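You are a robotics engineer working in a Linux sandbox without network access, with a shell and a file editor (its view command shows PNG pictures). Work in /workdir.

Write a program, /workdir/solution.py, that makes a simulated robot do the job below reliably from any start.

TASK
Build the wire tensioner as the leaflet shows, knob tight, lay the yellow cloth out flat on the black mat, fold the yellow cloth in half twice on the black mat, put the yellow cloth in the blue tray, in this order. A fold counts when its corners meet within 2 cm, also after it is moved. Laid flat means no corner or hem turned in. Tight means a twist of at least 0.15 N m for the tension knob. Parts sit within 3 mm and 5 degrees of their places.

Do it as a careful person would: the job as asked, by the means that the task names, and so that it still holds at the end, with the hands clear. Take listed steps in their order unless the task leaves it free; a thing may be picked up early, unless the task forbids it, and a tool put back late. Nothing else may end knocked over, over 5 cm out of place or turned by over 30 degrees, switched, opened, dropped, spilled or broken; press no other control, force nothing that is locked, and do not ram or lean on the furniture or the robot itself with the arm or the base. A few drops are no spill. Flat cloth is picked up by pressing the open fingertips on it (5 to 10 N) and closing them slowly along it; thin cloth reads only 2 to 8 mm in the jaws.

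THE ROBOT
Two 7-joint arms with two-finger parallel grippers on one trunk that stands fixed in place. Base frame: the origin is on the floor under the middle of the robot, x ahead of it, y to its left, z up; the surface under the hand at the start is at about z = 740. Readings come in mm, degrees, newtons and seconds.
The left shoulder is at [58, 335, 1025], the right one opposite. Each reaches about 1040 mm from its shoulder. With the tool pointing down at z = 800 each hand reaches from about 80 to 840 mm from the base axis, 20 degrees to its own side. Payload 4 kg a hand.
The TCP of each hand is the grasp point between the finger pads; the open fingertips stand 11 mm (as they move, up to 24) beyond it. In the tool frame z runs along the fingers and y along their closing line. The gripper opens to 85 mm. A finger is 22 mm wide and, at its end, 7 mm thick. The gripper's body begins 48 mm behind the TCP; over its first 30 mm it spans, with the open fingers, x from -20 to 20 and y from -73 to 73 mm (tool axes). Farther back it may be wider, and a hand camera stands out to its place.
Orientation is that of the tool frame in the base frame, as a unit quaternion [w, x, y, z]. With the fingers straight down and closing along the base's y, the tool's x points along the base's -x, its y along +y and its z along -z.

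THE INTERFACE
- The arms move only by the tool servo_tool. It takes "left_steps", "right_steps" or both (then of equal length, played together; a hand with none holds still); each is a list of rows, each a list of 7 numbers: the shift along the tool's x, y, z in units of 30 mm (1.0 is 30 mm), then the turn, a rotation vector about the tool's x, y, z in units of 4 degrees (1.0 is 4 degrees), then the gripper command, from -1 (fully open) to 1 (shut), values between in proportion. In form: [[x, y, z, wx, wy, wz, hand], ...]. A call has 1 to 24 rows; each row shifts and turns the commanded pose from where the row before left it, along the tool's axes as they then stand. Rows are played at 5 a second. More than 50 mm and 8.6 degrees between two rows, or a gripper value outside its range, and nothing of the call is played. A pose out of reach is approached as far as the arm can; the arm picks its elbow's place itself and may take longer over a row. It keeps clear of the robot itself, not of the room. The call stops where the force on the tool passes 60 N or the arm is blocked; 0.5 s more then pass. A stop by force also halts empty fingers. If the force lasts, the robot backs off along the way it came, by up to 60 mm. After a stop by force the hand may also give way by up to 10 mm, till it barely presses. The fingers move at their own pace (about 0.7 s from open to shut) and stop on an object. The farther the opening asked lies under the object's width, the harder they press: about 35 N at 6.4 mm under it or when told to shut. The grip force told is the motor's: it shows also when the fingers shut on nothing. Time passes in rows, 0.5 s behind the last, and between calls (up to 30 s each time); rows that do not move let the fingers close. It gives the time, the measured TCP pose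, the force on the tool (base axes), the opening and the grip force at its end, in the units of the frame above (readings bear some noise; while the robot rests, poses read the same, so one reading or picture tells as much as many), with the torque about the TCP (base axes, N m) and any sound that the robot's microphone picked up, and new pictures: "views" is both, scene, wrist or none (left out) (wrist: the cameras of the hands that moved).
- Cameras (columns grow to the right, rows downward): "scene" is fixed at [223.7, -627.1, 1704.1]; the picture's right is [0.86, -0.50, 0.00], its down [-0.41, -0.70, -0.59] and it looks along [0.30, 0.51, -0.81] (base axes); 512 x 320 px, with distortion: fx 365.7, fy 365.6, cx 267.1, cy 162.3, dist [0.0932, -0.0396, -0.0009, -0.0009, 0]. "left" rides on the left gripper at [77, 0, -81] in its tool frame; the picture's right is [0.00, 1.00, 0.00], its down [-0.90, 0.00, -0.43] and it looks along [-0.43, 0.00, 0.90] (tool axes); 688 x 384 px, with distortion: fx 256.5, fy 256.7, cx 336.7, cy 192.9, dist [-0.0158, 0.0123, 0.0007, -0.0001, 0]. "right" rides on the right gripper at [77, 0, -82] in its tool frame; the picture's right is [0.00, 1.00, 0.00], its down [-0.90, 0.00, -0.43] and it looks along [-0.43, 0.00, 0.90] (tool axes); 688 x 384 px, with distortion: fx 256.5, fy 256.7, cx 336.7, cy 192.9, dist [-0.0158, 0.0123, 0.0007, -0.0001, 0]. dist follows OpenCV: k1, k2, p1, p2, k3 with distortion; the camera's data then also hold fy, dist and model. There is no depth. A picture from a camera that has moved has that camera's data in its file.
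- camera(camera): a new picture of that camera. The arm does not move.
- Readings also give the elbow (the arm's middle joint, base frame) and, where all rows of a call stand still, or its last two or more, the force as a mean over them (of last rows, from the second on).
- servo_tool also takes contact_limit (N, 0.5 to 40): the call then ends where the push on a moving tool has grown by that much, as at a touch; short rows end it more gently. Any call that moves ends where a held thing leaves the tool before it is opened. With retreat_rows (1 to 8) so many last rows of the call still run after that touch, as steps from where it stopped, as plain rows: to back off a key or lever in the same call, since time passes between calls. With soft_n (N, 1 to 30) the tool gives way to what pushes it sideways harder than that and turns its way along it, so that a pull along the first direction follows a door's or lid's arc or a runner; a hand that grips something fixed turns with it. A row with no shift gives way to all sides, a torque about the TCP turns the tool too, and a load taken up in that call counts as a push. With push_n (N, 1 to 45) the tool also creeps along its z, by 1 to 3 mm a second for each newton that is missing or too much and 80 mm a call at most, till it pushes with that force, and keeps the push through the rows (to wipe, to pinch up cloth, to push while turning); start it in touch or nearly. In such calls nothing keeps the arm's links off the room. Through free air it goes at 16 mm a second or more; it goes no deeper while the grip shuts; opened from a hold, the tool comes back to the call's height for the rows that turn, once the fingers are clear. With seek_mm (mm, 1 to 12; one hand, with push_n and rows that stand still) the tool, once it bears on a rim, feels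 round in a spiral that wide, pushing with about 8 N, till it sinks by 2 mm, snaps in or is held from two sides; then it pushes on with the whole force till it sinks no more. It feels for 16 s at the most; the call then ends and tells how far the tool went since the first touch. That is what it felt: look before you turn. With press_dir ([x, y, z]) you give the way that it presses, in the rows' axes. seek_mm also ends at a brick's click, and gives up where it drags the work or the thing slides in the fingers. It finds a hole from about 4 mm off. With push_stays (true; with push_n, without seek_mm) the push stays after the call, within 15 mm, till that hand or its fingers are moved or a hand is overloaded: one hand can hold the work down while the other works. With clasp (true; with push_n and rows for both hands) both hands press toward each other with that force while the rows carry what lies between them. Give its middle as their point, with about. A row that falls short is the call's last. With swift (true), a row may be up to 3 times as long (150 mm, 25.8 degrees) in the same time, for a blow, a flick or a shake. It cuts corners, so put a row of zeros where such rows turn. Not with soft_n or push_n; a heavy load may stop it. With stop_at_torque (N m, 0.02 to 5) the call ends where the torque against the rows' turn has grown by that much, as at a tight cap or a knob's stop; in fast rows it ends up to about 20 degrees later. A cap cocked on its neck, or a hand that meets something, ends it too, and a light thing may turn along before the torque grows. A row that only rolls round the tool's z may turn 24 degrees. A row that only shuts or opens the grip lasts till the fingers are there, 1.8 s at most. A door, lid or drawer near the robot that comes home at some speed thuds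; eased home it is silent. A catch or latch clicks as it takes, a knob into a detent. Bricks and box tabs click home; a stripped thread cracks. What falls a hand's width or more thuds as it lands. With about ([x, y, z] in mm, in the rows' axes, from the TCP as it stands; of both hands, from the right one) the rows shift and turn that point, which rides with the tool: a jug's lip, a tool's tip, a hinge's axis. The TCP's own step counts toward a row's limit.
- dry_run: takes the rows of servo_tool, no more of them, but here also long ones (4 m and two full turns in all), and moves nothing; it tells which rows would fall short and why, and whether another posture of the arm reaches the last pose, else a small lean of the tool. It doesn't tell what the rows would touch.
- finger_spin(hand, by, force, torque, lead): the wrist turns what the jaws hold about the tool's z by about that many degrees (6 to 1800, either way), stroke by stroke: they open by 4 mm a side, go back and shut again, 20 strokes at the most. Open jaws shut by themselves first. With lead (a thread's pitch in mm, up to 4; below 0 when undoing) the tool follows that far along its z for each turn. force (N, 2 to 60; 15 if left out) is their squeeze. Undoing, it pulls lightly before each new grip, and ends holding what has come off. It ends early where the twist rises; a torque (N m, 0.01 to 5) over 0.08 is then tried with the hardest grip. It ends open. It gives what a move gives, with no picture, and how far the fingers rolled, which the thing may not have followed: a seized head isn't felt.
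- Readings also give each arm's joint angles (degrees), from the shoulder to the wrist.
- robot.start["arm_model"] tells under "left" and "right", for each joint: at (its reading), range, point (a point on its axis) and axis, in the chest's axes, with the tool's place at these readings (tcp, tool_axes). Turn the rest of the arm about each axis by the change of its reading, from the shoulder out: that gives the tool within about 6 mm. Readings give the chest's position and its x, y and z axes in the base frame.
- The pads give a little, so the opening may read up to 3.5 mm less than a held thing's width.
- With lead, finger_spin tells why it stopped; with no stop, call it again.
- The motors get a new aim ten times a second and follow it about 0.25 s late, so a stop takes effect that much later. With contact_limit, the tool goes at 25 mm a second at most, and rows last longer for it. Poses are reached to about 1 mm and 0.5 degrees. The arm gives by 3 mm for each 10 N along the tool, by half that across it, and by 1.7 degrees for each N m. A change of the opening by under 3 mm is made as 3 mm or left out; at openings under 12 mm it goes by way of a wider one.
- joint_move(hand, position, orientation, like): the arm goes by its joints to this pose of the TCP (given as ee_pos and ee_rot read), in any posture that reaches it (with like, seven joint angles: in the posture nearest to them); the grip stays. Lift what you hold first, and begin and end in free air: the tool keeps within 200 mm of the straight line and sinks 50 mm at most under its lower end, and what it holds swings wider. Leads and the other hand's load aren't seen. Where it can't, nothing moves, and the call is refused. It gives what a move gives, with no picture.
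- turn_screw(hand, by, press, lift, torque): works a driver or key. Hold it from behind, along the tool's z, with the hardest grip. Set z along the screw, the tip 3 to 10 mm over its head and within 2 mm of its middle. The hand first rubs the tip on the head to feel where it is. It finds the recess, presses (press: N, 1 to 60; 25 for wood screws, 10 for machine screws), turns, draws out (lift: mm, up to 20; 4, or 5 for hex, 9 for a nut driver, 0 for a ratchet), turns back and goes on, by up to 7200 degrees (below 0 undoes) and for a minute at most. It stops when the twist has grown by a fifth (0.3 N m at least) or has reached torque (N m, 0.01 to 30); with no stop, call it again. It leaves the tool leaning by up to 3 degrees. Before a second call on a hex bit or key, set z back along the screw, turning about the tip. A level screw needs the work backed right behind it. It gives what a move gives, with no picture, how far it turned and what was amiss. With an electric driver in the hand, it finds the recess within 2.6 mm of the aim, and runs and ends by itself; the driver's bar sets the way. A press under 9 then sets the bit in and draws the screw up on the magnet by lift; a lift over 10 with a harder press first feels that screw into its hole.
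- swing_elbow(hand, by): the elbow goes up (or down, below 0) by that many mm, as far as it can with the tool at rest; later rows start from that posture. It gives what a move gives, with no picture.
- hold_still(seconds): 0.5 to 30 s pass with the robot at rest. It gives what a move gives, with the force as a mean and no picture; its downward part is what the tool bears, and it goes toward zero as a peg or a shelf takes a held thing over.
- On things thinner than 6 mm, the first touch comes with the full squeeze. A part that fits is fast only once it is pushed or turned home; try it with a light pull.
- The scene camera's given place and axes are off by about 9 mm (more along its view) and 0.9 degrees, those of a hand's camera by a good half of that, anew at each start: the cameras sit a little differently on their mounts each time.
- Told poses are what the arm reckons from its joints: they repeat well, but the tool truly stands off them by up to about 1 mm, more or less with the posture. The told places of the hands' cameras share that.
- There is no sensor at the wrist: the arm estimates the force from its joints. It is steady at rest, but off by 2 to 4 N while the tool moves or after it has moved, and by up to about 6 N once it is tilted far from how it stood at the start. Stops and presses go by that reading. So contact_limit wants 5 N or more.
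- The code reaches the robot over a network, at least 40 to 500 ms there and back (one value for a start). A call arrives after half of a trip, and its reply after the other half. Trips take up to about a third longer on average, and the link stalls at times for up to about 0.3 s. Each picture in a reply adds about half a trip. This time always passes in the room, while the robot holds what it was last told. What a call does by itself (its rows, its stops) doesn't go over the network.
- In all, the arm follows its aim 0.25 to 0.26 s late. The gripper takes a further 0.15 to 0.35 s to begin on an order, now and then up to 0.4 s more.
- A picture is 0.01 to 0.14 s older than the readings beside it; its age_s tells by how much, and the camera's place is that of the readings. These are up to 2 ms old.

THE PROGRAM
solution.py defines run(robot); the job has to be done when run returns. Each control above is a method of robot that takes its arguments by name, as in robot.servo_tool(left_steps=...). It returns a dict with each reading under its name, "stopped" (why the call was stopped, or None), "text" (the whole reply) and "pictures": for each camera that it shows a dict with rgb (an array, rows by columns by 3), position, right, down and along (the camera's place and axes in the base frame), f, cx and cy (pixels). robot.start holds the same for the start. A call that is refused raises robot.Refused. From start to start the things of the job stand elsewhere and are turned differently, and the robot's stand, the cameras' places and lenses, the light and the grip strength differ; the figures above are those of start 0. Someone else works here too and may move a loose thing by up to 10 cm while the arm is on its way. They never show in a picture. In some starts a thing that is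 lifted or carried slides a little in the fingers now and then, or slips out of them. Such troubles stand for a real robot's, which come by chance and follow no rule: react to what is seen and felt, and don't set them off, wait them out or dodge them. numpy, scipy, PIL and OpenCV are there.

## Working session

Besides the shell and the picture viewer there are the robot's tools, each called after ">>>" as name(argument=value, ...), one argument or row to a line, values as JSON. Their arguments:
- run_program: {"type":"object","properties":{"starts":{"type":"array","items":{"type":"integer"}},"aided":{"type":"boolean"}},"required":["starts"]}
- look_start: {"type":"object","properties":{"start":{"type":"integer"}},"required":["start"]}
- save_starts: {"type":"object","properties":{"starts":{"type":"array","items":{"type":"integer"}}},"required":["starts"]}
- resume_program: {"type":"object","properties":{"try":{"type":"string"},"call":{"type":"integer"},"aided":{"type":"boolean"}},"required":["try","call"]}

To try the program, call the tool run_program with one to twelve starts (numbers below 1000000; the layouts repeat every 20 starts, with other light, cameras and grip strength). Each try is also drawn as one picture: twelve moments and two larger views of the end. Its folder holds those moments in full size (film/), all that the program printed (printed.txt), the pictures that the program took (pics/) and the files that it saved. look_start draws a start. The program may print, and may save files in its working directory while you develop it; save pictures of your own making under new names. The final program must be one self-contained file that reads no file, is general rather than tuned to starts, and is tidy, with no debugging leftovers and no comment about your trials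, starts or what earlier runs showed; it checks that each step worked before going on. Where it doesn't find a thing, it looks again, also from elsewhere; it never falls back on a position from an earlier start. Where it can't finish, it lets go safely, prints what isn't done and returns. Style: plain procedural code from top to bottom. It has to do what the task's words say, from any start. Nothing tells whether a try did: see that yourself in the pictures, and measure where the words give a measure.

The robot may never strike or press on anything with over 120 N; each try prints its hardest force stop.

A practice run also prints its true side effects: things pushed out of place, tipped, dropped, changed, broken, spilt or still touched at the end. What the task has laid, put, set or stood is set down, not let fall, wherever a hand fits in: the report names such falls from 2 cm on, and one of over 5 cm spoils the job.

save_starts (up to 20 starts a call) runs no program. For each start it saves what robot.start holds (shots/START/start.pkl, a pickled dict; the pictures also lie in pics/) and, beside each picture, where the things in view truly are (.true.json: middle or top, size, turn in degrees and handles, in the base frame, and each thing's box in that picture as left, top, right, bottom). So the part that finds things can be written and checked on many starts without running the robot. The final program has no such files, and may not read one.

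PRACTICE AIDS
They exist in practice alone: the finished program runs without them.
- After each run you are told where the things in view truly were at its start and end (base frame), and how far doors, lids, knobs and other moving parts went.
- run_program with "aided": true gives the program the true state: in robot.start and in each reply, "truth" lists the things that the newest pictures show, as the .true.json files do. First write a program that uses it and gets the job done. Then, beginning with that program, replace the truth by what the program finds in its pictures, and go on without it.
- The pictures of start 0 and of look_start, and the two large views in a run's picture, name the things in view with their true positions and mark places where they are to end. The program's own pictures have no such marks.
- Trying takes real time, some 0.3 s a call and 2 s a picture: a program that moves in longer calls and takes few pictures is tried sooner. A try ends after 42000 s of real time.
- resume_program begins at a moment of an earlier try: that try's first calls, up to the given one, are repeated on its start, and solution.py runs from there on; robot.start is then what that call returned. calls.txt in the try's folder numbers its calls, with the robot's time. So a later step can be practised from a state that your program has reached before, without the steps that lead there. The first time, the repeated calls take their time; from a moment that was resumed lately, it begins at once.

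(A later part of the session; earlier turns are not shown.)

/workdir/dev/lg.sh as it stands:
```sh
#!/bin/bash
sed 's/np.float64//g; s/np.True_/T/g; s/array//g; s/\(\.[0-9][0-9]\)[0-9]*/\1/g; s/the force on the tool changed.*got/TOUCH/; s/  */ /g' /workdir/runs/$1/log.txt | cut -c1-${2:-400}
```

>>> run_program(
  starts=[124,125,126,127,128,129,130,131,132,133,136,137],
  aided=true,
)

```text
start 124: the program ran to its end; ended at 2311 s after 1127 calls; force stops 0; side effects: none; picture: runs/121_start124/film.png
truly, at the start (base frame, mm): tensioner foot middle [449.0, -151.0, 793.0], turned -47.0 degrees; pressure disc middle [615.0, -355.0, 744.0], turned 159.0 degrees; felt pad middle [322.0, -369.0, 745.0], turned 55.0 degrees; felt pad middle [251.0, -208.0, 745.0], turned -72.0 degrees; pressure disc middle [372.0, -280.0, 744.0], turned -3.0 degrees; buffer sleeve middle [503.0, -319.0, 751.0], turned 49.0 degrees; thrust collar middle [314.0, -231.0, 744.0], turned -3.0 degrees; tension knob middle [619.0, -211.0, 748.0], turned 51.0 degrees; yellow cloth middle [699.0, 408.0, 760.0], its own corners [[774.0, 438.0, 781.0], [691.0, 516.0, 745.0], [601.0, 392.0, 776.0], [690.0, 315.0, 745.0]], 25% lying open; black mat top [445.0, 100.0, 742.0], turned -90.0 degrees; tray top [351.0, 457.0, 744.0], turned -91.0 degrees; blue tray middle [351.0, 457.0, 752.0], turned -91.0 degrees
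truly, at the end (base frame, mm): tensioner foot middle [451.0, -150.0, 793.0], turned -46.0 degrees; yellow cloth middle [461.0, 43.0, 767.0], its own corners [[551.0, -4.0, 743.0], [469.0, 17.0, 743.0], [441.0, 115.0, 743.0], [462.0, 18.0, 751.0]], 20% lying open; black mat top [445.0, 100.0, 742.0], turned -90.0 degrees; tray top [350.0, 456.0, 744.0], turned -91.0 degrees; blue tray middle [350.0, 456.0, 752.0], turned -91.0 degrees; white tub middle [699.0, 410.0, 760.0], turned -127.0 degrees
Not done: lay the cloth out flat, fold the cloth twice, put the cloth in the tray (time cap).

start 125: the program ran to its end; ended at 2315 s after 1063 calls; force stops 0; side effects: none; picture: runs/121_start125/film.png
truly, at the start (base frame, mm): tensioner foot middle [416.0, -389.0, 791.0], turned -11.0 degrees; pressure disc middle [308.0, -316.0, 744.0], turned -61.0 degrees; felt pad middle [314.0, -499.0, 745.0], turned 151.0 degrees; felt pad middle [328.0, -237.0, 745.0], turned 141.0 degrees; pressure disc middle [483.0, -291.0, 744.0], turned 178.0 degrees; buffer sleeve middle [630.0, -233.0, 751.0], turned -5.0 degrees; thrust collar middle [573.0, -306.0, 744.0], turned -107.0 degrees; tension knob middle [632.0, -436.0, 748.0], turned 125.0 degrees; yellow cloth middle [627.0, 359.0, 760.0], its own corners [[671.0, 427.0, 781.0], [558.0, 443.0, 745.0], [556.0, 290.0, 776.0], [673.0, 278.0, 745.0]], 24% lying open; black mat top [445.0, 0.0, 742.0], turned -90.0 degrees; tray top [366.0, 401.0, 744.0], turned -83.0 degrees; tensioner leaflet middle [794.0, -417.0, 873.0], turned -87.0 degrees
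truly, at the end (base frame, mm): tensioner foot middle [407.0, -388.0, 791.0], turned -12.0 degrees; pressure disc middle [407.0, -387.0, 766.0], turned -60.0 degrees; pressure disc middle [407.0, -387.0, 794.0], turned 178.0 degrees; tension knob middle [407.0, -388.0, 837.0], turned 113.0 degrees; yellow cloth middle [408.0, 26.0, 744.0], its own corners [[552.0, 201.0, 746.0], [265.0, 188.0, 743.0], [271.0, -148.0, 743.0], [551.0, -98.0, 749.0]], 97% lying open; black mat top [445.0, 0.0, 742.0], turned -90.0 degrees; tray top [364.0, 397.0, 744.0], turned -83.0 degrees; blue tray middle [364.0, 397.0, 752.0], turned -83.0 degrees; white tub middle [626.0, 360.0, 760.0], turned -91.0 degrees
Not done: lay the cloth out flat, fold the cloth twice, put the cloth in the tray (time cap).

start 126: the program ran to its end; ended at 2405 s after 1247 calls; force stops 0; side effects: none; picture: runs/121_start126/film.png
truly, at the start (base frame, mm): tensioner foot middle [398.0, -208.0, 791.0], turned -16.0 degrees; pressure disc middle [503.0, -188.0, 744.0], turned 84.0 degrees; felt pad middle [689.0, -308.0, 745.0], turned 39.0 degrees; felt pad middle [696.0, -168.0, 745.0], turned -150.0 degrees; pressure disc middle [487.0, -310.0, 744.0], turned 32.0 degrees; buffer sleeve middle [622.0, -183.0, 751.0], turned 45.0 degrees; thrust collar middle [594.0, -267.0, 744.0], turned -107.0 degrees; tension knob middle [392.0, -325.0, 748.0], turned 127.0 degrees; yellow cloth middle [707.0, 457.0, 760.0], its own corners [[756.0, 522.0, 781.0], [644.0, 546.0, 745.0], [632.0, 393.0, 776.0], [748.0, 373.0, 745.0]], 24% lying open; black mat top [545.0, 100.0, 742.0], turned -90.0 degrees; tray top [474.0, 465.0, 744.0], turned -96.0 degrees; blue tray middle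 [474.0, 465.0, 752.0], turned -96.0 degrees; white tub middle [706.0, 458.0, 760.0], turned -95.0 degrees; tensioner leaflet middle [925.0, -210.0, 873.0], turned -93.0 degrees
truly, at the end (base frame, mm): tensioner foot middle [398.0, -207.0, 791.0], turned -9.0 degrees; pressure disc middle [398.0, -207.0, 766.0], turned 102.0 degrees; pressure disc middle [398.0, -207.0, 794.0], turned 42.0 degrees; buffer sleeve middle [399.0, -207.0, 809.0], turned 62.0 degrees; tension knob middle [398.0, -207.0, 837.0], turned 65.0 degrees; yellow cloth middle [479.0, 469.0, 752.0], its own corners [[409.0, 394.0, 745.0], [414.0, 395.0, 747.0], [414.0, 388.0, 748.0], [418.0, 388.0, 750.0]], 25% lying open; black mat top [545.0, 100.0, 742.0], turned -90.0 degrees; blue tray middle [473.0, 464.0, 752.0], turned -95.0 degrees; white tub middle [703.0, 458.0, 760.0], turned -96.0 degrees

start 127: the program ran to its end; ended at 2137 s after 940 calls; force stops 0; side effects: none; picture: runs/121_start127/film.png
truly, at the start (base frame, mm): tensioner foot middle [486.0, -234.0, 791.0], turned 132.0 degrees; pressure disc middle [556.0, -361.0, 744.0], turned -122.0 degrees; felt pad middle [447.0, -463.0, 745.0], turned -173.0 degrees; felt pad middle [431.0, -367.0, 745.0], turned 151.0 degrees; pressure disc middle [716.0, -202.0, 744.0], turned 176.0 degrees; buffer sleeve middle [775.0, -232.0, 751.0], turned 165.0 degrees; thrust collar middle [585.0, -473.0, 744.0], turned -74.0 degrees; tension knob middle [659.0, -416.0, 748.0], turned 99.0 degrees; yellow cloth middle [771.0, 382.0, 760.0], its own corners [[839.0, 426.0, 781.0], [742.0, 486.0, 745.0], [679.0, 346.0, 776.0], [781.0, 289.0, 745.0]], 24% lying open; black mat top [595.0, 50.0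, 742.0], turned -90.0 degrees; tray top [502.0, 408.0, 744.0], turned -91.0 degrees; blue tray middle [502.0, 408.0, 752.0], turned -91.0 degrees; white tub middle [770.0, 383.0, 760.0], turned -115.0 degrees
truly, at the end (base frame, mm): tensioner foot middle [487.0, -235.0, 791.0], turned 134.0 degrees; pressure disc middle [488.0, -235.0, 766.0], turned -126.0 degrees; felt pad middle [488.0, -235.0, 775.0], turned -171.0 degrees; felt pad middle [487.0, -235.0, 785.0], turned 150.0 degrees; pressure disc middle [488.0, -235.0, 794.0], turned 179.0 degrees; buffer sleeve middle [488.0, -235.0, 809.0], turned 169.0 degrees; tension knob middle [487.0, -235.0, 837.0], turned 54.0 degrees; yellow cloth middle [509.0, 410.0, 751.0], its own corners [[447.0, 325.0, 746.0], [456.0, 329.0, 745.0], [455.0, 325.0, 754.0], [453.0, 325.0, 747.0]], 26% lying open; tray top [498.0, 405.0, 744.0], turned -90.0 degrees; blue tray middle [498.0, 405.0, 752.0], turned -90.0 degrees

start 128: the program ran to its end; ended at 2083 s after 1039 calls; force stops 0; side effects: none; picture: runs/121_start128/film.png
truly, at the start (base frame, mm): tensioner foot middle [299.0, -270.0, 791.0], turned 57.0 degrees; pressure disc middle [535.0, -383.0, 744.0], turned -142.0 degrees; felt pad middle [616.0, -297.0, 745.0], turned -73.0 degrees; felt pad middle [419.0, -187.0, 746.0], turned 84.0 degrees; pressure disc middle [333.0, -376.0, 744.0], turned -38.0 degrees; buffer sleeve middle [493.0, -266.0, 751.0], turned 159.0 degrees; thrust collar middle [358.0, -438.0, 744.0], turned 125.0 degrees; tension knob middle [493.0, -190.0, 748.0], turned 89.0 degrees; yellow cloth middle [733.0, 326.0, 760.0], its own corners [[756.0, 404.0, 781.0], [643.0, 388.0, 745.0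], [684.0, 240.0, 776.0], [799.0, 261.0, 745.0]], 25% lying open; black mat top [445.0, 50.0, 742.0], turned -90.0 degrees; tray top [369.0, 403.0, 744.0], turned -91.0 degrees; blue tray middle [369.0, 403.0, 752.0], turned -91.0 degrees
truly, at the end (base frame, mm): tensioner foot middle [300.0, -269.0, 791.0], turned 60.0 degrees; pressure disc middle [300.0, -268.0, 794.0], turned -137.0 degrees; felt pad middle [300.0, -269.0, 785.0], turned -77.0 degrees; felt pad middle [300.0, -269.0, 775.0], turned 81.0 degrees; pressure disc middle [300.0, -269.0, 766.0], turned -45.0 degrees; buffer sleeve middle [300.0, -269.0, 809.0], turned 158.0 degrees; tension knob middle [300.0, -269.0, 837.0], turned 57.0 degrees; yellow cloth middle [372.0, 401.0, 752.0], its own corners [[311.0, 320.0, 747.0], [315.0, 323.0, 749.0], [317.0, 317.0, 751.0], [318.0, 317.0, 753.0]], 25% lying open; tray top [365.0, 398.0, 744.0], turned -91.0 degrees; blue tray middle [365.0, 398.0, 752.0], turned -91.0 degrees

start 129: the program ran to its end; ended at 2216 s after 1071 calls; force stops 0; side effects: none; picture: runs/121_start129/film.png
truly, at the start (base frame, mm): tensioner foot middle [307.0, -328.0, 793.0], turned -114.0 degrees; pressure disc middle [574.0, -379.0, 744.0], turned -83.0 degrees; felt pad middle [567.0, -441.0, 745.0], turned 128.0 degrees; felt pad middle [344.0, -442.0, 745.0], turned 28.0 degrees; pressure disc middle [482.0, -363.0, 744.0], turned -120.0 degrees; buffer sleeve middle [570.0, -521.0, 751.0], turned -25.0 degrees; thrust collar middle [432.0, -520.0, 744.0], turned 115.0 degrees; tension knob middle [344.0, -547.0, 748.0], turned 75.0 degrees; yellow cloth middle [635.0, 286.0, 760.0], its own corners [[691.0, 345.0, 781.0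], [583.0, 381.0, 745.0], [553.0, 231.0, 776.0], [666.0, 198.0, 745.0]], 24% lying open; black mat top [445.0, -50.0, 742.0], turned -90.0 degrees; tray top [368.0, 315.0, 744.0], turned -93.0 degrees; blue tray middle [368.0, 315.0, 752.0], turned -93.0 degrees; white tub middle [634.0, 287.0, 760.0], turned -102.0 degrees
truly, at the end (base frame, mm): tensioner foot middle [308.0, -328.0, 793.0], turned -114.0 degrees; pressure disc middle [308.0, -328.0, 795.0], turned -89.0 degrees; felt pad middle [308.0, -327.0, 776.0], turned 21.0 degrees; pressure disc middle [308.0, -327.0, 767.0], turned -129.0 degrees; buffer sleeve middle [308.0, -328.0, 810.0], turned -30.0 degrees; tension knob middle [308.0, -328.0, 838.0], turned 41.0 degrees; yellow cloth middle [370.0, 321.0, 749.0], its own corners [[306.0, 231.0, 746.0], [305.0, 238.0, 750.0], [303.0, 246.0, 745.0], [301.0, 242.0, 747.0]], 27% lying open; black mat top [445.0, -50.0, 742.0], turned -90.0 degrees; tray top [365.0, 311.0, 744.0], turned -93.0 degrees; blue tray middle [365.0, 311.0, 752.0], turned -93.0 degrees; white tub middle [633.0, 287.0, 760.0], turned -102.0 degrees

start 130: the program ran to its end; ended at 2343 s after 1113 calls; force stops 0; side effects: none; picture: runs/121_start130/film.png
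truly, at the start (base frame, mm): tensioner foot middle [468.0, -150.0, 793.0], turned -10.0 degrees; pressure disc middle [525.0, -419.0, 744.0], turned -177.0 degrees; felt pad middle [356.0, -339.0, 745.0], turned 144.0 degrees; felt pad middle [588.0, -216.0, 745.0], turned 177.0 degrees; pressure disc middle [494.0, -319.0, 744.0], turned 139.0 degrees; buffer sleeve middle [736.0, -186.0, 751.0], turned -16.0 degrees; thrust collar middle [748.0, -394.0, 744.0], turned -44.0 degrees; tension knob middle [676.0, -169.0, 748.0], turned -130.0 degrees; yellow cloth middle [824.0, 419.0, 760.0], its own corners [[891.0, 464.0, 781.0], [793.0, 523.0, 745.0], [732.0, 382.0, 776.0], [835.0, 326.0, 745.0]], 24% lying open; black mat top [545.0, 100.0, 742.0], turned -90.0 degrees; tray top [477.0, 448.0, 744.0], turned -89.0 degrees
truly, at the end (base frame, mm): tensioner foot middle [465.0, -151.0, 793.0], turned -10.0 degrees; pressure disc middle [465.0, -151.0, 795.0], turned -156.0 degrees; tension knob middle [465.0, -152.0, 838.0], turned -166.0 degrees; yellow cloth middle [535.0, 124.0, 748.0], its own corners [[362.0, -14.0, 750.0], [394.0, 273.0, 751.0], [701.0, 241.0, 743.0], [600.0, 61.0, 754.0]], 80% lying open; black mat top [545.0, 100.0, 742.0], turned -90.0 degrees; tray top [482.0, 449.0, 744.0], turned -87.0 degrees; blue tray middle [482.0, 449.0, 752.0], turned -87.0 degrees
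Not done: lay the cloth out flat, fold the cloth twice, put the cloth in the tray (time cap).

start 131: the program ran to its end; ended at 1908 s after 956 calls; force stops 0; side effects: none; picture: runs/121_start131/film.png
truly, at the start (base frame, mm): tensioner foot middle [377.0, -185.0, 793.0], turned 1.0 degrees; pressure disc middle [500.0, -486.0, 744.0], turned 14.0 degrees; felt pad middle [464.0, -330.0, 745.0], turned 40.0 degrees; felt pad middle [308.0, -296.0, 745.0], turned -94.0 degrees; pressure disc middle [470.0, -114.0, 746.0], turned 4.0 degrees; buffer sleeve middle [507.0, -191.0, 751.0], turned 63.0 degrees; thrust collar middle [348.0, -447.0, 744.0], turned 102.0 degrees; tension knob middle [540.0, -365.0, 748.0], turned 173.0 degrees; yellow cloth middle [688.0, 352.0, 760.0], its own corners [[736.0, 417.0, 781.0], [624.0, 439.0, 745.0], [613.0, 286.0, 776.0], [730.0, 268.0, 745.0]], 25% lying open; black mat top [445.0, 50.0, 742.0], turned -90.0 degrees; tray top [378.0, 431.0, 744.0], turned -87.0 degrees; blue tray middle [378.0, 431.0, 752.0], turned -87.0 degrees; white tub middle [687.0, 353.0, 760.0], turned -95.0 degrees
truly, at the end (base frame, mm): tensioner foot middle [377.0, -184.0, 793.0], turned 3.0 degrees; pressure disc middle [377.0, -184.0, 795.0], turned 57.0 degrees; pressure disc middle [377.0, -183.0, 767.0], turned 5.0 degrees; tension knob middle [377.0, -185.0, 838.0], turned 162.0 degrees; yellow cloth middle [384.0, 433.0, 749.0], its own corners [[321.0, 344.0, 745.0], [317.0, 350.0, 745.0], [333.0, 347.0, 751.0], [329.0, 345.0, 748.0]], 27% lying open; black mat top [445.0, 50.0, 742.0], turned -90.0 degrees; tray top [376.0, 427.0, 744.0], turned -86.0 degrees; blue tray middle [376.0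, 427.0, 752.0], turned -86.0 degrees; white tub middle [687.0, 353.0, 760.0], turned -95.0 degrees

start 132: the program ran to its end; ended at 2324 s after 1167 calls; force stops 0; side effects: none; picture: runs/121_start132/film.png
truly, at the start (base frame, mm): tensioner foot middle [411.0, -223.0, 791.0], turned -16.0 degrees; pressure disc middle [368.0, -351.0, 744.0], turned -94.0 degrees; felt pad middle [426.0, -445.0, 745.0], turned -41.0 degrees; felt pad middle [451.0, -339.0, 745.0], turned -40.0 degrees; pressure disc middle [633.0, -401.0, 744.0], turned -124.0 degrees; buffer sleeve middle [563.0, -366.0, 751.0], turned 67.0 degrees; thrust collar middle [556.0, -221.0, 744.0], turned -55.0 degrees; tension knob middle [513.0, -309.0, 748.0], turned 173.0 degrees; yellow cloth middle [759.0, 366.0, 760.0], its own corners [[760.0, 447.0, 781.0], [656.0, 399.0, 745.0], [736.0, 269.0, 776.0], [841.0, 322.0, 745.0]], 25% lying open; black mat top [495.0, 50.0, 742.0], turned -90.0 degrees; tray top [417.0, 417.0, 744.0], turned -96.0 degrees; blue tray middle [417.0, 417.0, 752.0], turned -96.0 degrees
truly, at the end (base frame, mm): tensioner foot middle [411.0, -222.0, 791.0], turned -14.0 degrees; pressure disc middle [411.0, -222.0, 766.0], turned -89.0 degrees; felt pad middle [411.0, -222.0, 785.0], turned -16.0 degrees; felt pad middle [411.0, -222.0, 775.0], turned -32.0 degrees; pressure disc middle [411.0, -222.0, 794.0], turned -113.0 degrees; buffer sleeve middle [411.0, -222.0, 809.0], turned 72.0 degrees; tension knob middle [411.0, -222.0, 837.0], turned 123.0 degrees; yellow cloth middle [485.0, 62.0, 752.0], its own corners [[540.0, 115.0, 743.0], [659.0, 159.0, 749.0], [442.0, -47.0, 743.0], [350.0, -49.0, 743.0]], 45%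 lying open; black mat top [495.0, 50.0, 742.0], turned -90.0 degrees; tray top [414.0, 421.0, 744.0], turned -95.0 degrees; blue tray middle [414.0, 421.0, 752.0], turned -95.0 degrees
Not done: lay the cloth out flat, fold the cloth twice, put the cloth in the tray (time cap).

start 133: the program ran to its end; ended at 2323 s after 1158 calls; force stops 0; side effects: none; picture: runs/121_start133/film.png
truly, at the start (base frame, mm): tensioner foot middle [551.0, -277.0, 791.0], turned 122.0 degrees; pressure disc middle [424.0, -169.0, 744.0], turned 81.0 degrees; felt pad middle [355.0, -140.0, 745.0], turned -130.0 degrees; felt pad middle [510.0, -389.0, 745.0], turned 39.0 degrees; pressure disc middle [271.0, -157.0, 744.0], turned 4.0 degrees; buffer sleeve middle [372.0, -198.0, 751.0], turned 7.0 degrees; thrust collar middle [437.0, -300.0, 744.0], turned -31.0 degrees; tension knob middle [420.0, -361.0, 748.0], turned -113.0 degrees; yellow cloth middle [720.0, 406.0, 760.0], its own corners [[746.0, 483.0, 781.0], [632.0, 470.0, 745.0], [669.0, 321.0, 776.0], [785.0, 338.0, 745.0]], 24% lying open; black mat top [445.0, 100.0, 742.0], turned -90.0 degrees; tray top [371.0, 449.0, 744.0], turned -98.0 degrees; tensioner leaflet middle [780.0, -209.0, 873.0], turned -99.0 degrees; blue tray middle [371.0, 449.0, 752.0], turned -98.0 degrees
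truly, at the end (base frame, mm): tensioner foot middle [551.0, -275.0, 791.0], turned 122.0 degrees; pressure disc middle [551.0, -275.0, 766.0], turned 50.0 degrees; felt pad middle [551.0, -275.0, 775.0], turned -130.0 degrees; felt pad middle [552.0, -275.0, 785.0], turned 43.0 degrees; pressure disc middle [551.0, -275.0, 794.0], turned 6.0 degrees; buffer sleeve middle [552.0, -276.0, 809.0], turned 9.0 degrees; tension knob middle [551.0, -275.0, 837.0], turned -156.0 degrees; yellow cloth middle [499.0, 84.0, 744.0], its own corners [[540.0, 270.0, 745.0], [538.0, 263.0, 743.0], [597.0, -66.0, 743.0], [597.0, -61.0, 753.0]], 53% lying open; black mat top [445.0, 100.0, 742.0], turned -90.0 degrees; tray top [370.0, 450.0, 744.0], turned -98.0 degrees; blue tray middle [370.0, 450.0, 752.0], turned -98.0 degrees
Not done: fold the cloth twice, put the cloth in the tray (time cap).

start 136: the program ran to its end; ended at 2086 s after 1009 calls; force stops 0; side effects: none; picture: runs/121_start136/film.png
truly, at the start (base frame, mm): tensioner foot middle [290.0, -242.0, 793.0], turned -170.0 degrees; pressure disc middle [613.0, -270.0, 744.0], turned 158.0 degrees; felt pad middle [445.0, -384.0, 745.0], turned -32.0 degrees; felt pad middle [276.0, -416.0, 745.0], turned 69.0 degrees; pressure disc middle [490.0, -249.0, 744.0], turned 120.0 degrees; buffer sleeve middle [577.0, -331.0, 751.0], turned 101.0 degrees; thrust collar middle [549.0, -277.0, 744.0], turned -5.0 degrees; tension knob middle [386.0, -297.0, 748.0], turned 92.0 degrees; yellow cloth middle [632.0, 363.0, 760.0], its own corners [[704.0, 399.0, 781.0], [615.0, 470.0, 745.0], [536.0, 339.0, 776.0], [630.0, 269.0, 745.0]], 25% lying open; black mat top [445.0,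 0.0, 742.0], turned -90.0 degrees; tray top [358.0, 389.0, 744.0], turned -95.0 degrees; white tub middle [631.0, 364.0, 760.0], turned -122.0 degrees; blue tray middle [358.0, 389.0, 752.0], turned -95.0 degrees; tensioner leaflet middle [788.0, -414.0, 873.0], turned -83.0 degrees
truly, at the end (base frame, mm): tensioner foot middle [290.0, -239.0, 793.0], turned -168.0 degrees; pressure disc middle [290.0, -239.0, 795.0], turned 159.0 degrees; pressure disc middle [290.0, -238.0, 767.0], turned 117.0 degrees; tension knob middle [290.0, -240.0, 838.0], turned 54.0 degrees; yellow cloth middle [362.0, 399.0, 749.0], its own corners [[289.0, 317.0, 746.0], [293.0, 319.0, 745.0], [301.0, 317.0, 752.0], [295.0, 317.0, 748.0]], 27% lying open; black mat top [445.0, 0.0, 742.0], turned -90.0 degrees; tray top [358.0, 388.0, 744.0], turned -95.0 degrees; blue tray middle [358.0, 388.0, 752.0], turned -95.0 degrees; white tub middle [631.0, 364.0, 760.0], turned -122.0 degrees

start 137: the program ran to its end; ended at 2329 s after 1075 calls; force stops 0; side effects: none; picture: runs/121_start137/film.png
truly, at the start (base frame, mm): tensioner foot middle [304.0, -254.0, 793.0], turned -117.0 degrees; pressure disc middle [509.0, -240.0, 744.0], turned 166.0 degrees; felt pad middle [461.0, -403.0, 745.0], turned 151.0 degrees; felt pad middle [374.0, -502.0, 745.0], turned 114.0 degrees; pressure disc middle [359.0, -368.0, 744.0], turned 151.0 degrees; buffer sleeve middle [528.0, -341.0, 751.0], turned -96.0 degrees; thrust collar middle [570.0, -413.0, 744.0], turned -173.0 degrees; tension knob middle [478.0, -315.0, 748.0], turned -139.0 degrees; yellow cloth middle [632.0, 329.0, 760.0], its own corners [[674.0, 398.0, 781.0], [561.0, 411.0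, 745.0], [564.0, 257.0, 776.0], [681.0, 249.0, 745.0]], 24% lying open; black mat top [445.0, 0.0, 742.0], turned -90.0 degrees; tray top [356.0, 356.0, 744.0], turned -87.0 degrees; blue tray middle [356.0, 356.0, 752.0], turned -87.0 degrees; white tub middle [631.0, 330.0, 760.0], turned -90.0 degrees
truly, at the end (base frame, mm): tensioner foot middle [304.0, -254.0, 793.0], turned -116.0 degrees; pressure disc middle [304.0, -254.0, 767.0], turned 168.0 degrees; pressure disc middle [304.0, -254.0, 795.0], turned 155.0 degrees; tension knob middle [304.0, -255.0, 838.0], turned -179.0 degrees; yellow cloth middle [465.0, 25.0, 745.0], its own corners [[633.0, -129.0, 745.0], [626.0, 163.0, 743.0], [298.0, 167.0, 745.0], [304.0, -113.0, 744.0]], 94% lying open; tray top [354.0, 356.0, 744.0], turned -87.0 degrees; blue tray middle [354.0, 356.0, 752.0], turned -87.0 degrees; white tub middle [631.0, 330.0, 760.0], turned -90.0 degrees
Not done: lay the cloth out flat, fold the cloth twice, put the cloth in the tray (time cap).
```

```bash
cd /workdir/dev; python3 at.py 121 2>&1 | cut -c1-200; python3 ep.py 121 | cut -c1-330
```

```text
121:124 s81 F1(1,1,0,0) F2=7[[1,-2,1],[1,0,3],[1,-5,5]] MET7/9 TY=6[[1,-3,1],[2,-4,2],[1,-4,4]] MET6/9
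121:125 s90 F1(2,-5,3,-2) F2=13[[-1,-4,2],[3,-1,5],[7,-11,3]] MET13/16 TY=18[[0,-7,1],[9,-5,3],[6,-16,3]] MET18/15
121:125 s149 F1(1,-11,2,-4) F2=17[[1,-9,2],[3,4,3],[6,-12,5]] MET17/18 TY=16[[-4,-11,1],[4,3,2],[0,-9,4]] MET16/16
121:126 s382 F1(1,-2,2,-1) F2=19[[1,-3,1],[8,-3,5],[7,-9,15]] PAT19 MET16/18 TY=12[[-2,-5,2],[4,-6,3],[3,-10,5]] MET12/17 DONE
121:127 s94 F1(1,-4,3,-3) F2=12[[0,-3,2],[4,0,3],[4,-10,5]] MET12/12 TY=12[[-1,-5,1],[5,-2,3],[3,-11,5]] MET12/11
121:127 s155 F1(9,-4,3,1) F2=18[[8,-3,3],[3,2,1],[3,-9,15]] PAT16 PAT17 MET16/17 TY=19[[8,-2,7],[4,7,1],[2,-1,18]] PAT16 PAT17 MET16/17
121:127 s235 F1(5,12,2,9) F2=14[[3,11,2],[4,2,3],[4,1,12]] MET14/15 TY=11[[5,8,1],[4,2,2],[4,0,9]] MET11/11 DONE
121:128 s78 F1(4,5,0,-2) F2=15[[5,2,2],[10,10,3],[10,5,5]] MET15/16 TY=12[[1,-2,1],[9,5,3],[10,-1,4]] MET12/19
121:128 s137 F1(2,5,0,8) F2=18[[3,4,4],[4,-6,3],[10,-11,10]] MET18/21
121:128 s252 F1(-2,0,1,0) PAT18 PAT16 F2=12[[-1,-1,4],[3,-4,8],[5,-6,9]] MET12/11 TY=10[[-4,-3,2],[2,-6,4],[2,-7,6]] MET10/12 DONE
121:129 s85 F1(-5,-13,-7,4) F2=14[[-2,-13,-1],[-3,-4,10],[1,-2,1]] MET14/11 TY=11[[-5,-9,-2],[-2,-7,7],[2,-2,0]] MET11/12
121:129 s169 F1(4,5,-2,12) F2=40[[3,4,3],[4,34,1],[7,39,1]] MET40/13 TY=156[[6,8,1],[28,143,-10],[39,150,-11]]
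121:129 s223 F1(1,-7,4,-1) F2=14[[0,-1,3],[2,13,5],[-1,0,7]] MET14/21
121:129 s269 F1(-2,0,2,2) F2=13[[1,2,3],[12,-3,0],[5,-4,4]] MET13/16 TY=15[[4,1,2],[14,-7,1],[7,-4,5]] MET15/18 DONE
121:130 s87 F1(0,-3,-9,-4) F2=19[[-3,-2,-1],[3,-13,13],[6,-14,2]] PAT19 MET25/27
121:130 s191 F1(2,-3,3,-1) F2=14[[1,-3,1],[5,3,1],[7,-10,6]] MET14/14 TY=19[[1,-4,1],[11,-4,1],[7,-16,7]] MET19/16
121:130 s271 F1(3,-1,4,-3) F2=26[[5,-1,3],[5,15,6],[6,-11,4]] MET26/25
121:131 s80 F1(0,3,1,1) F2=9[[0,1,2],[3,0,3],[2,-7,5]] MET9/10 TY=14[[2,-2,2],[4,-5,2],[1,-14,4]] MET14/13
121:131 s167 F1(-2,-3,3,-1) F2=14[[-3,-2,2],[3,7,5],[4,-7,4]] MET14/16 TY=14[[-4,-2,2],[5,8,5],[1,-4,4]] MET14/19
121:131 s239 F1(6,3,6,3) F2=11[[6,3,1],[3,-3,3],[4,-6,8]] MET11/13 TY=17[[5,-5,0],[3,-13,3],[0,-16,6]] MET17/15 DONE
121:132 s84 F1(-1,-3,1,-2) F2=13[[0,-6,2],[0,-4,4],[3,-12,5]] MET13/13 TY=16[[-3,-8,2],[-1,-10,3],[-1,-15,4]] MET16/13
121:132 s187 F1(1,1,7,1) F2=20[[2,0,2],[13,-14,1],[8,-17,5]] MET20/21
121:132 s231 F1(2,-4,-1,-6) F2=9[[3,-5,-1],[1,-8,3],[2,-7,2]] MET9/10 TY=17[[-1,-5,-1],[-2,-16,7],[1,-12,4]] PAT17 MET17/16
121:132 s306 F1(-7,-9,-5,-3) F2=15[[-5,-9,-1],[4,-13,8],[2,-11,3]] MET15/16 TY=20[[-7,-3,-1],[2,-19,5],[4,-14,1]] MET20/19
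121:133 s76 F1(-1,-3,1,-3) F2=15[[-1,-4,1],[2,7,4],[3,-8,4]] MET15/19
121:133 s134 F1(-1,-2,6,-1) F2=15[[2,0,4],[8,10,1],[4,-2,8]] MET15/23
121:133 s264 F1(-1,-8,3,-3) F2=22[[1,-3,3],[-2,19,0],[-2,-1,5]] PAT21 MET22/26
121:133 s344 
121:136 s72 F1(1,-5,-1,-3) F2=27[[0,-6,2],[12,-8,12],[13,-15,19]] PAT27 MET21/20
121:136 s263 F1(3,5,-1,2) F2=11[[1,6,1],[0,0,3],[2,-3,7]] MET11/12 TY=13[[2,4,1],[2,-2,3],[1,-8,7]] MET13/13 DONE
121:137 s90 F1(1,2,4,2) F2=11[[1,2,2],[3,7,3],[2,-4,5]] MET11/12 TY=14[[4,0,2],[7,2,3],[2,-12,3]] MET14/17
121:137 s177 F1(-1,4,4,-2) F2=16[[0,3,3],[9,-1,0],[6,-9,12]] PAT17 MET14/18 TY=21[[4,2,2],[13,12,3],[8,-8,3]] MET21/22
121:137 s247 slip FAIL:first_fold F1(-158,1,-269,5)
121:137 s259 F1(15,11,10,15) F2=59[[15,7,2],[4,53,0],[3,59,0]] MET59/8 TY=163[[18,12,-3],[24,141,-8],[56,153,-8]]
24 B f 46 T(0:57) 56 D(0:56,2:60) 53 H(0:32,1:61) 80 R(2:55,1:60) 98  FLAT 168
24 T 25 T(3:69) 46 T(0:89) 33 T(3:56) 47 T(1:27) 47 T(2:52) 43 D(2:45,0:59) 50 H(3:45,0:57) 73 H(1:10,0:28) 81 H(2:62,1:23) 72 72 72 72 72 72 72 72 72 72 72 72 72 72 72 T(3:66) 49 T(0:89) 31 T(2:28) 31 T(2:46) 29 T(2:40) 27 T(0:96) 20 20 20 20 20 20 20 20 20 20 20 20 20 20 20 20 20 20 20 20 20 20 20 20 20 20 20 20 20 20 20 20 20
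25 B f 60 H(0:58,1:58) 95 P 98 P 100 R(3:57,2:57) 96 R(0:59,1:45) 100 P 100  FLAT 177
25 T 26 T(1:60) 39 T(2:10) 36 T(2:19) 57 D(3:28,1:57) 51 H(2:46,1:60) 97 P 100  FLAT 216
25 T 25 T(1:59) 42 T(1:82) 32 T(2:21) 43 D(2:39,1:41) 42 H(1:24,0:58) 40 T(1:25) 30 T(2:46) 59 D(3:56,1:55) 54 H(2:58,1:58) 84 R(0:61,3:58) 97 <e3 in4 z12> 100 P 99 P 100 R(1:50,2:60) 93 P 98 P 99 R(1:48,2:59) 89 P 98 P 99 R(3:41,2:59) 95 P 97 P 100 H(0:60,1:60) 94 <e0 in6 z0> <e1 in13 z0> 95 <e0 in5 z0> P 99 P 99 H(0:57,3:40) 9
26 B f 60 H(0:58,1:61) 95 P 100 <e3 in27 z0> 99 <e3 in33 z0> P 98 <e3 in30 z0> 70 H(0:61,1:61) 95 <e3 in23 z0> 99 <e3 in26 z0> P 100 <e3 in26 z0> P 100 <e3 in24 z0> 75 R(2:57,1:62) 99 R(1:57,0:60) 98 <e3 in24 z0> 99 <e3 in24 z0> P 100 <e3 in25 z0> P 100 <e3 in23 z0> 81 R(1:57,2:57) 96 <e3 in25 z0> 100 R(0:58,1:56) 96 <e3 in21 z0
27 B f 61 H(0:56,1:59) 94 P 97 P 96 R(3:23,2:55) 90 P 90 P 100 R(0:60,1:59) 97 R(3:45,2:58) 100 P 100 P 100  FLAT 276
27 T 26 T(1:63) 40 T(1:84) 33 T(2:9) 50 D(2:8,0:59) 49 H(1:60,0:29) 86 R(2:57,3:50) 98 P 100  FLAT 244
27 T 27 T(2:63) 49 T(0:147) 45 T(3:31) 37 D(2:54,0:60) 46 H(1:59,0:54) 81 R(3:33,0:59) 92 <e3 in8 z21> 97 P 100  FLAT 355
28 B f 56 D(0:55,2:15) 46 H(0:27,1:59) 85 R(2:57,1:56) 94 P 99  FLAT 142
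28 T 26 T(1:58) 41 T(0:82) 47 D(0:53,3:54) 70 H(1:99,2:62) 63 H(0:60,3:58) 97 P 100  FLAT 200
28 F 28 T(0:53) 39 D(1:45,2:21) 37 H(1:33,3:57) 55 T(2:56) 48 D(2:25,0:27) 47 H(1:49,0:58) 45 D(2:21,0:56) 46 T(3:60) 57 D(3:49,1:48) 59 H(3:48,2:43) 89 <e1 in6 z9> <e3 in8 z0> 92 <e1 in6 z11> <e3 in11 z0> P 95 <e1 in7 z9> <e3 in12 z0> P 94 <e1 in6 z10> <e3 in11 z0> 96 <e1 in19 z14> <e3 in11 z0> 97 <e3 in12 z0> P 98 <e3 in11 z0>
29 B f 56 D(0:56,2:74) 36 T(2:67) 38 T(3:59) 45 D(0:25,2:58) 53 H(3:55,2:52) 75 R(3:58,0:54) 98 P 100  FLAT 235
29 T 27 T(1:61) 42 D(0:57,2:56) 49 H(1:41,3:56) 67 H(2:53,3:34) 93 H(1:64,0:61) 85 P 93 P 98 <e3 in28 z0> 98 <e3 in27 z0> R(1:57,2:55) 93 R(0:56,3:45) 99 P 100  FLAT 335
29 T 29 T(1:57) 37 T(1:106) 29 T(1:33) 37 D(0:18,2:58) 50 H(1:61,2:55) 96 P 100  FLAT 183
29 F 28 T(3:42) 44 D(1:43,3:105) 42 H(1:44,3:44) 48 H(0:97,3:118) 49 H(1:41,3:10) 95 P 98 P 100 R(0:55,3:53) 98  FLAT 241
30 B f 55 D(0:57,2:61) 44 H(0:22,1:61) 78 H(1:50,2:56) 80 R(0:55,3:40) 87 H(3:62,2:58) 91 P 96 P 99 R(1:57,2:56) 99  FLAT 245
30 F 29 T(2:47) 34 T(2:79) 36 D(3:82,1:57) 55 H(3:52,0:57) 73 H(1:57,0:59) 91 <e1 in25 z7> <e3 in34 z3> 93 <e1 in25 z6> <e3 in33 z4> P 99 <e1 in19 z0> P 100 <e1 in11 z0> 99 R(1:57,2:54) 95 P 99 P 98 R(0:56,3:51) 97 P 98 P 99 R(0:56,1:55) 99 P 100  FLAT 543
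30 T 28 T(1:61) 44 T(1:147) 35 T(2:71) 45 H(3:56,1:53) 46 T(2:52) 31 T(1:43) 30 T(2:30) 40 D(2:42,0:57) 35 H(1:37,0:25) 68 H(2:47,3:46) 83 R(1:54,0:56) 98 <e2 in-1 z14> <e3 in8 z16> 98 P 100 <e2 in-2 z14>  FLAT 418
30 F 28 T(1:33) 24 T(2:145) 30 T(2:57) 41 D(2:22,0:24) 54 H(1:58,0:28)  TROUBLE 181
31 B f 58 D(0:58,2:65) 45 H(0:23,1:59) 91 R(2:57,1:60) 100  FLAT 140
31 T 27 T(3:65) 41 T(2:17) 33 T(2:24) 51 T(3:38) 45 D(3:35,1:51) 43 H(0:58,1:57) 79 H(2:53,1:59) 74 R(3:25,0:57) 88 P 89 P 100 <e3 in2 z2> 100 <e3 in14 z0> 100  FLAT 392
31 T 26 T(1:58) 43 T(1:56) 44 D(1:23,3:32) 61 H(1:56,0:59) 87 P 95 <e3 in0 z11> 95 P 97 R(2:55,3:59) 98 P 100  FLAT 290
32 B f 59 H(0:55,1:58) 99 P 100 P 100 R(3:55,2:56) 99 P 100  FLAT 124
32 T 26 T(3:62) 39 T(2:9) 36 T(3:25) 56 D(3:21,1:59) 53 H(2:60,1:31) 86 R(0:59,3:62) 96 <e1 in11 z0> 98 <e1 in13 z0> P 98 <e1 in12 z0> P 97 <e1 in12 z0> 98 P 98 P 99 R(1:60,2:59) 97 P 100  FLAT 425
32 F 28 T(1:52) 49 D(1:57,3:60) 50 H(1:45,0:60) 60 D(1:59,3:57) 53 H(0:61,3:57) 89 R(2:55,3:60) 99 P 100 P 100  FLAT 227
32 T 27 T(2:60) 38 T(0:58) 38 T(2:56) 50 D(2:14,0:31) 48 H(3:26,0:58) 54 D(2:54,0:60) 54 H(3:49,0:25) 92 <e3 in6 z15> 92 R(2:56,3:55) 97 P 100  FLAT 319
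32 T 27 T(2:62) 37 T(3:55) 37 T(3:46) 37 T(3:43)  TROUBLE 105
33 B f 57 D(0:56,2:41) 47 H(0:30,1:59) 95 R(3:56,2:54) 100  FLAT 123
33 F 27 T(3:37) 56 D(3:52,1:55) 45 H(3:47,2:43) 55 T(1:54) 46 D(1:19,3:58) 41 H(1:17,2:26) 40 T(3:54) 43 D(3:14,1:35) 44 H(3:36,2:44) 67 H(1:57,0:59) 94 <e3 in-1 z7> P 100 P 100  FLAT 353
33 F 27 T(1:43) 42 D(1:28,3:114) 44 H(1:41,2:60) 47 T(3:55) 43 D(3:50,1:37) 54 H(3:52,2:30) 94 <e1 in23 z5> 93 <e2 in33 z0> <e1 in17 z0> P 99 <e1 in16 z0> R(3:56,0:57) 97 <e1 in16 z0> 100 H(2:58,1:57) 98 R(2:57,3:54) 100 <e1 in14 z0> 100 <e1 in15 z0> P 100 <e1 in13 z0> 100 <e1 in2 z0> 100 <e1 in4 z0> 100  FLAT 613
33 F 27 T(3:32) 67 H(0:117,3:50) 74 R(2:57,3:53) 97 <e1 in13 z0> 97 <e1 in14 z0> <e3 in-2 z10> P 100 <e1 in13 z0> <e3 in-1 z14> P 100 <e1 in14 z0> <e3 in-1 z15> 93 R(1:55,0:55) 99 P 100  FLAT 354
36 B f 57 H(0:57,1:60) 100  FLAT 66
36 F 28 T(3:46) 41 T(1:132) 44 T(3:62) 35 H(2:42,0:28) 39 T(3:27) 38 D(3:13,1:58) 40 H(0:57,1:59) 87 R(2:56,1:58) 98 <e3 in10 z0> 100 <e3 in16 z5> P 100 R(1:55,0:60) 98 <e3 in16 z0> 100 <e3 in6 z0> P 100 <e3 in16 z0> 80 R(1:58,2:55) 99 <e3 in27 z0> 100 <e3 in24 z0> P 100 <e3 in22 z0> P 100 <e3 in22 z0> 86 R(0:55,1:54) 97 <e3 in1
37 B f 58 H(0:56,1:60) 94 <e2 in0 z0> <e1 in12 z0> 94 <e2 in0 z0> <e1 in-0 z0> R(0:58,3:55) 100  FLAT 166
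37 T 27 T(1:65) 43 T(0:30) 33 T(0:27) 48 D(0:26,2:60) 45 H(1:43,2:56) 82 R(0:53,3:55) 99 <e1 in13 z0> 99 <e1 in13 z0> P 100 <e1 in13 z0> 100  FLAT 324
37 T 28 T(2:55) 45 T(0:60) 36 T(0:27) 49 T(1:19) 26 T(2:97) 43 D(2:85,0:28) 47 H(1:61,0:29) 76 R(1:57,2:55) 94 P 98 P 100  FLAT 325
37 F 73 R(0:58,3:61) 100 P 100  FLAT 52
37 T 27 T(1:38) 40 T(1:140) 28 T(1:47) 36 D(0:18,2:60) 49 H(1:62,2:25) 75 R(1:45,0:56) 99 R(2:55,3:57)  TROUBLE 229
```

```bash
cd /workdir/dev && ./lg.sh 121_start124 260 | grep -n "VIEW" | awk 'NR%3==0' | cut -c1-200 | head -30
```

```text
119:[609|1067|s73] VIEW [[586, 311, 743], [359, 159, 743], [504, -109, 743], [372, 74, 745]] 0.53 778.0 [85.1, 85.1]
138:[705|1288|s83] VIEW [[306, -59, 748], [602, -67, 743], [597, 272, 744], [301, 273, 743]] 0.99 749.0 [85.1, 85.1]
194:[1015|1927|s128] VIEW [[562, 139, 744], [555, 199, 743], [368, 70, 744], [460, -5, 743]] 0.33 787.0 [85.1, 84.8]
207:[1105|2123|s134] VIEW [[309, 68, 743], [514, 108, 743], [560, 186, 769], [474, 99, 748]] 0.43 779.0 [85.1, 84.8]
225:[1204|2474|s140] VIEW [[621, -15, 743], [568, 217, 743], [343, 303, 743], [333, 45, 743]] 0.81 775.0 [85.1, 85.1]
239:[1277|2618|s146] VIEW [[376, 38, 747], [585, 29, 747], [588, 255, 745], [360, 174, 743]] 0.72 774.0 [85.1, 85.1]
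251:[1325|2648|s152] VIEW [[376, 38, 747], [585, 29, 747], [588, 255, 745], [360, 174, 743]] 0.72 774.0 [85.1, 85.1]
263:[1371|2678|s158] VIEW [[376, 38, 747], [585, 29, 747], [588, 255, 745], [360, 174, 743]] 0.72 774.0 [85.1, 85.1]
275:[1416|2709|s164] VIEW [[376, 38, 747], [585, 29, 747], [588, 255, 745], [360, 174, 743]] 0.72 774.0 [85.1, 85.1]
287:[1460|2738|s170] VIEW [[376, 38, 747], [585, 29, 747], [588, 255, 745], [360, 174, 743]] 0.72 774.0 [85.1, 85.1]
307:[1548|2922|s176] VIEW [[540, 194, 760], [422, 160, 746], [356, 70, 743], [483, 139, 745]] 0.31 797.0 [85.1, 85.1]
329:[1639|3099|s182] VIEW [[551, -4, 743], [469, 17, 743], [441, 115, 743], [462, 18, 751]] 0.2 828.0 [84.8, 85.1]
341:[1691|3132|s188] VIEW [[551, -4, 743], [469, 17, 743], [441, 115, 743], [462, 18, 751]] 0.2 828.0 [84.8, 85.1]
353:[1742|3162|s194] VIEW [[551, -4, 743], [469, 17, 743], [441, 115, 743], [462, 18, 751]] 0.2 828.0 [84.8, 85.1]
365:[1791|3193|s200] VIEW [[551, -4, 743], [469, 17, 743], [441, 115, 743], [462, 18, 751]] 0.2 828.0 [85.1, 85.1]
377:[1843|3224|s206] VIEW [[551, -4, 743], [469, 17, 743], [441, 115, 743], [462, 18, 751]] 0.2 828.0 [85.1, 85.1]
389:[1895|3255|s212] VIEW [[551, -4, 743], [469, 17, 743], [441, 115, 743], [462, 18, 751]] 0.2 828.0 [85.1, 84.8]
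401:[1944|3284|s218] VIEW [[551, -4, 743], [469, 17, 743], [441, 115, 743], [462, 18, 751]] 0.2 828.0 [85.1, 84.8]
413:[1998|3317|s224] VIEW [[551, -4, 743], [469, 17, 743], [441, 115, 743], [462, 18, 751]] 0.2 828.0 [85.1, 84.8]
425:[2046|3344|s230] VIEW [[551, -4, 743], [469, 17, 743], [441, 115, 743], [462, 18, 751]] 0.2 828.0 [85.1, 84.8]
437:[2095|3372|s236] VIEW [[551, -4, 743], [469, 17, 743], [441, 115, 743], [462, 18, 751]] 0.2 828.0 [85.1, 85.1]
449:[2144|3402|s242] VIEW [[551, -4, 743], [469, 17, 743], [441, 115, 743], [462, 18, 751]] 0.2 828.0 [85.1, 85.1]
461:[2195|3433|s248] VIEW [[551, -4, 743], [469, 17, 743], [441, 115, 743], [462, 18, 751]] 0.2 828.0 [85.1, 85.1]
473:[2245|3464|s254] VIEW [[551, -4, 743], [469, 17, 743], [441, 115, 743], [462, 18, 751]] 0.2 828.0 [85.1, 85.1]
485:[2293|3494|s260] VIEW [[551, -4, 743], [469, 17, 743], [441, 115, 743], [462, 18, 751]] 0.2 828.0 [85.1, 85.1]
```

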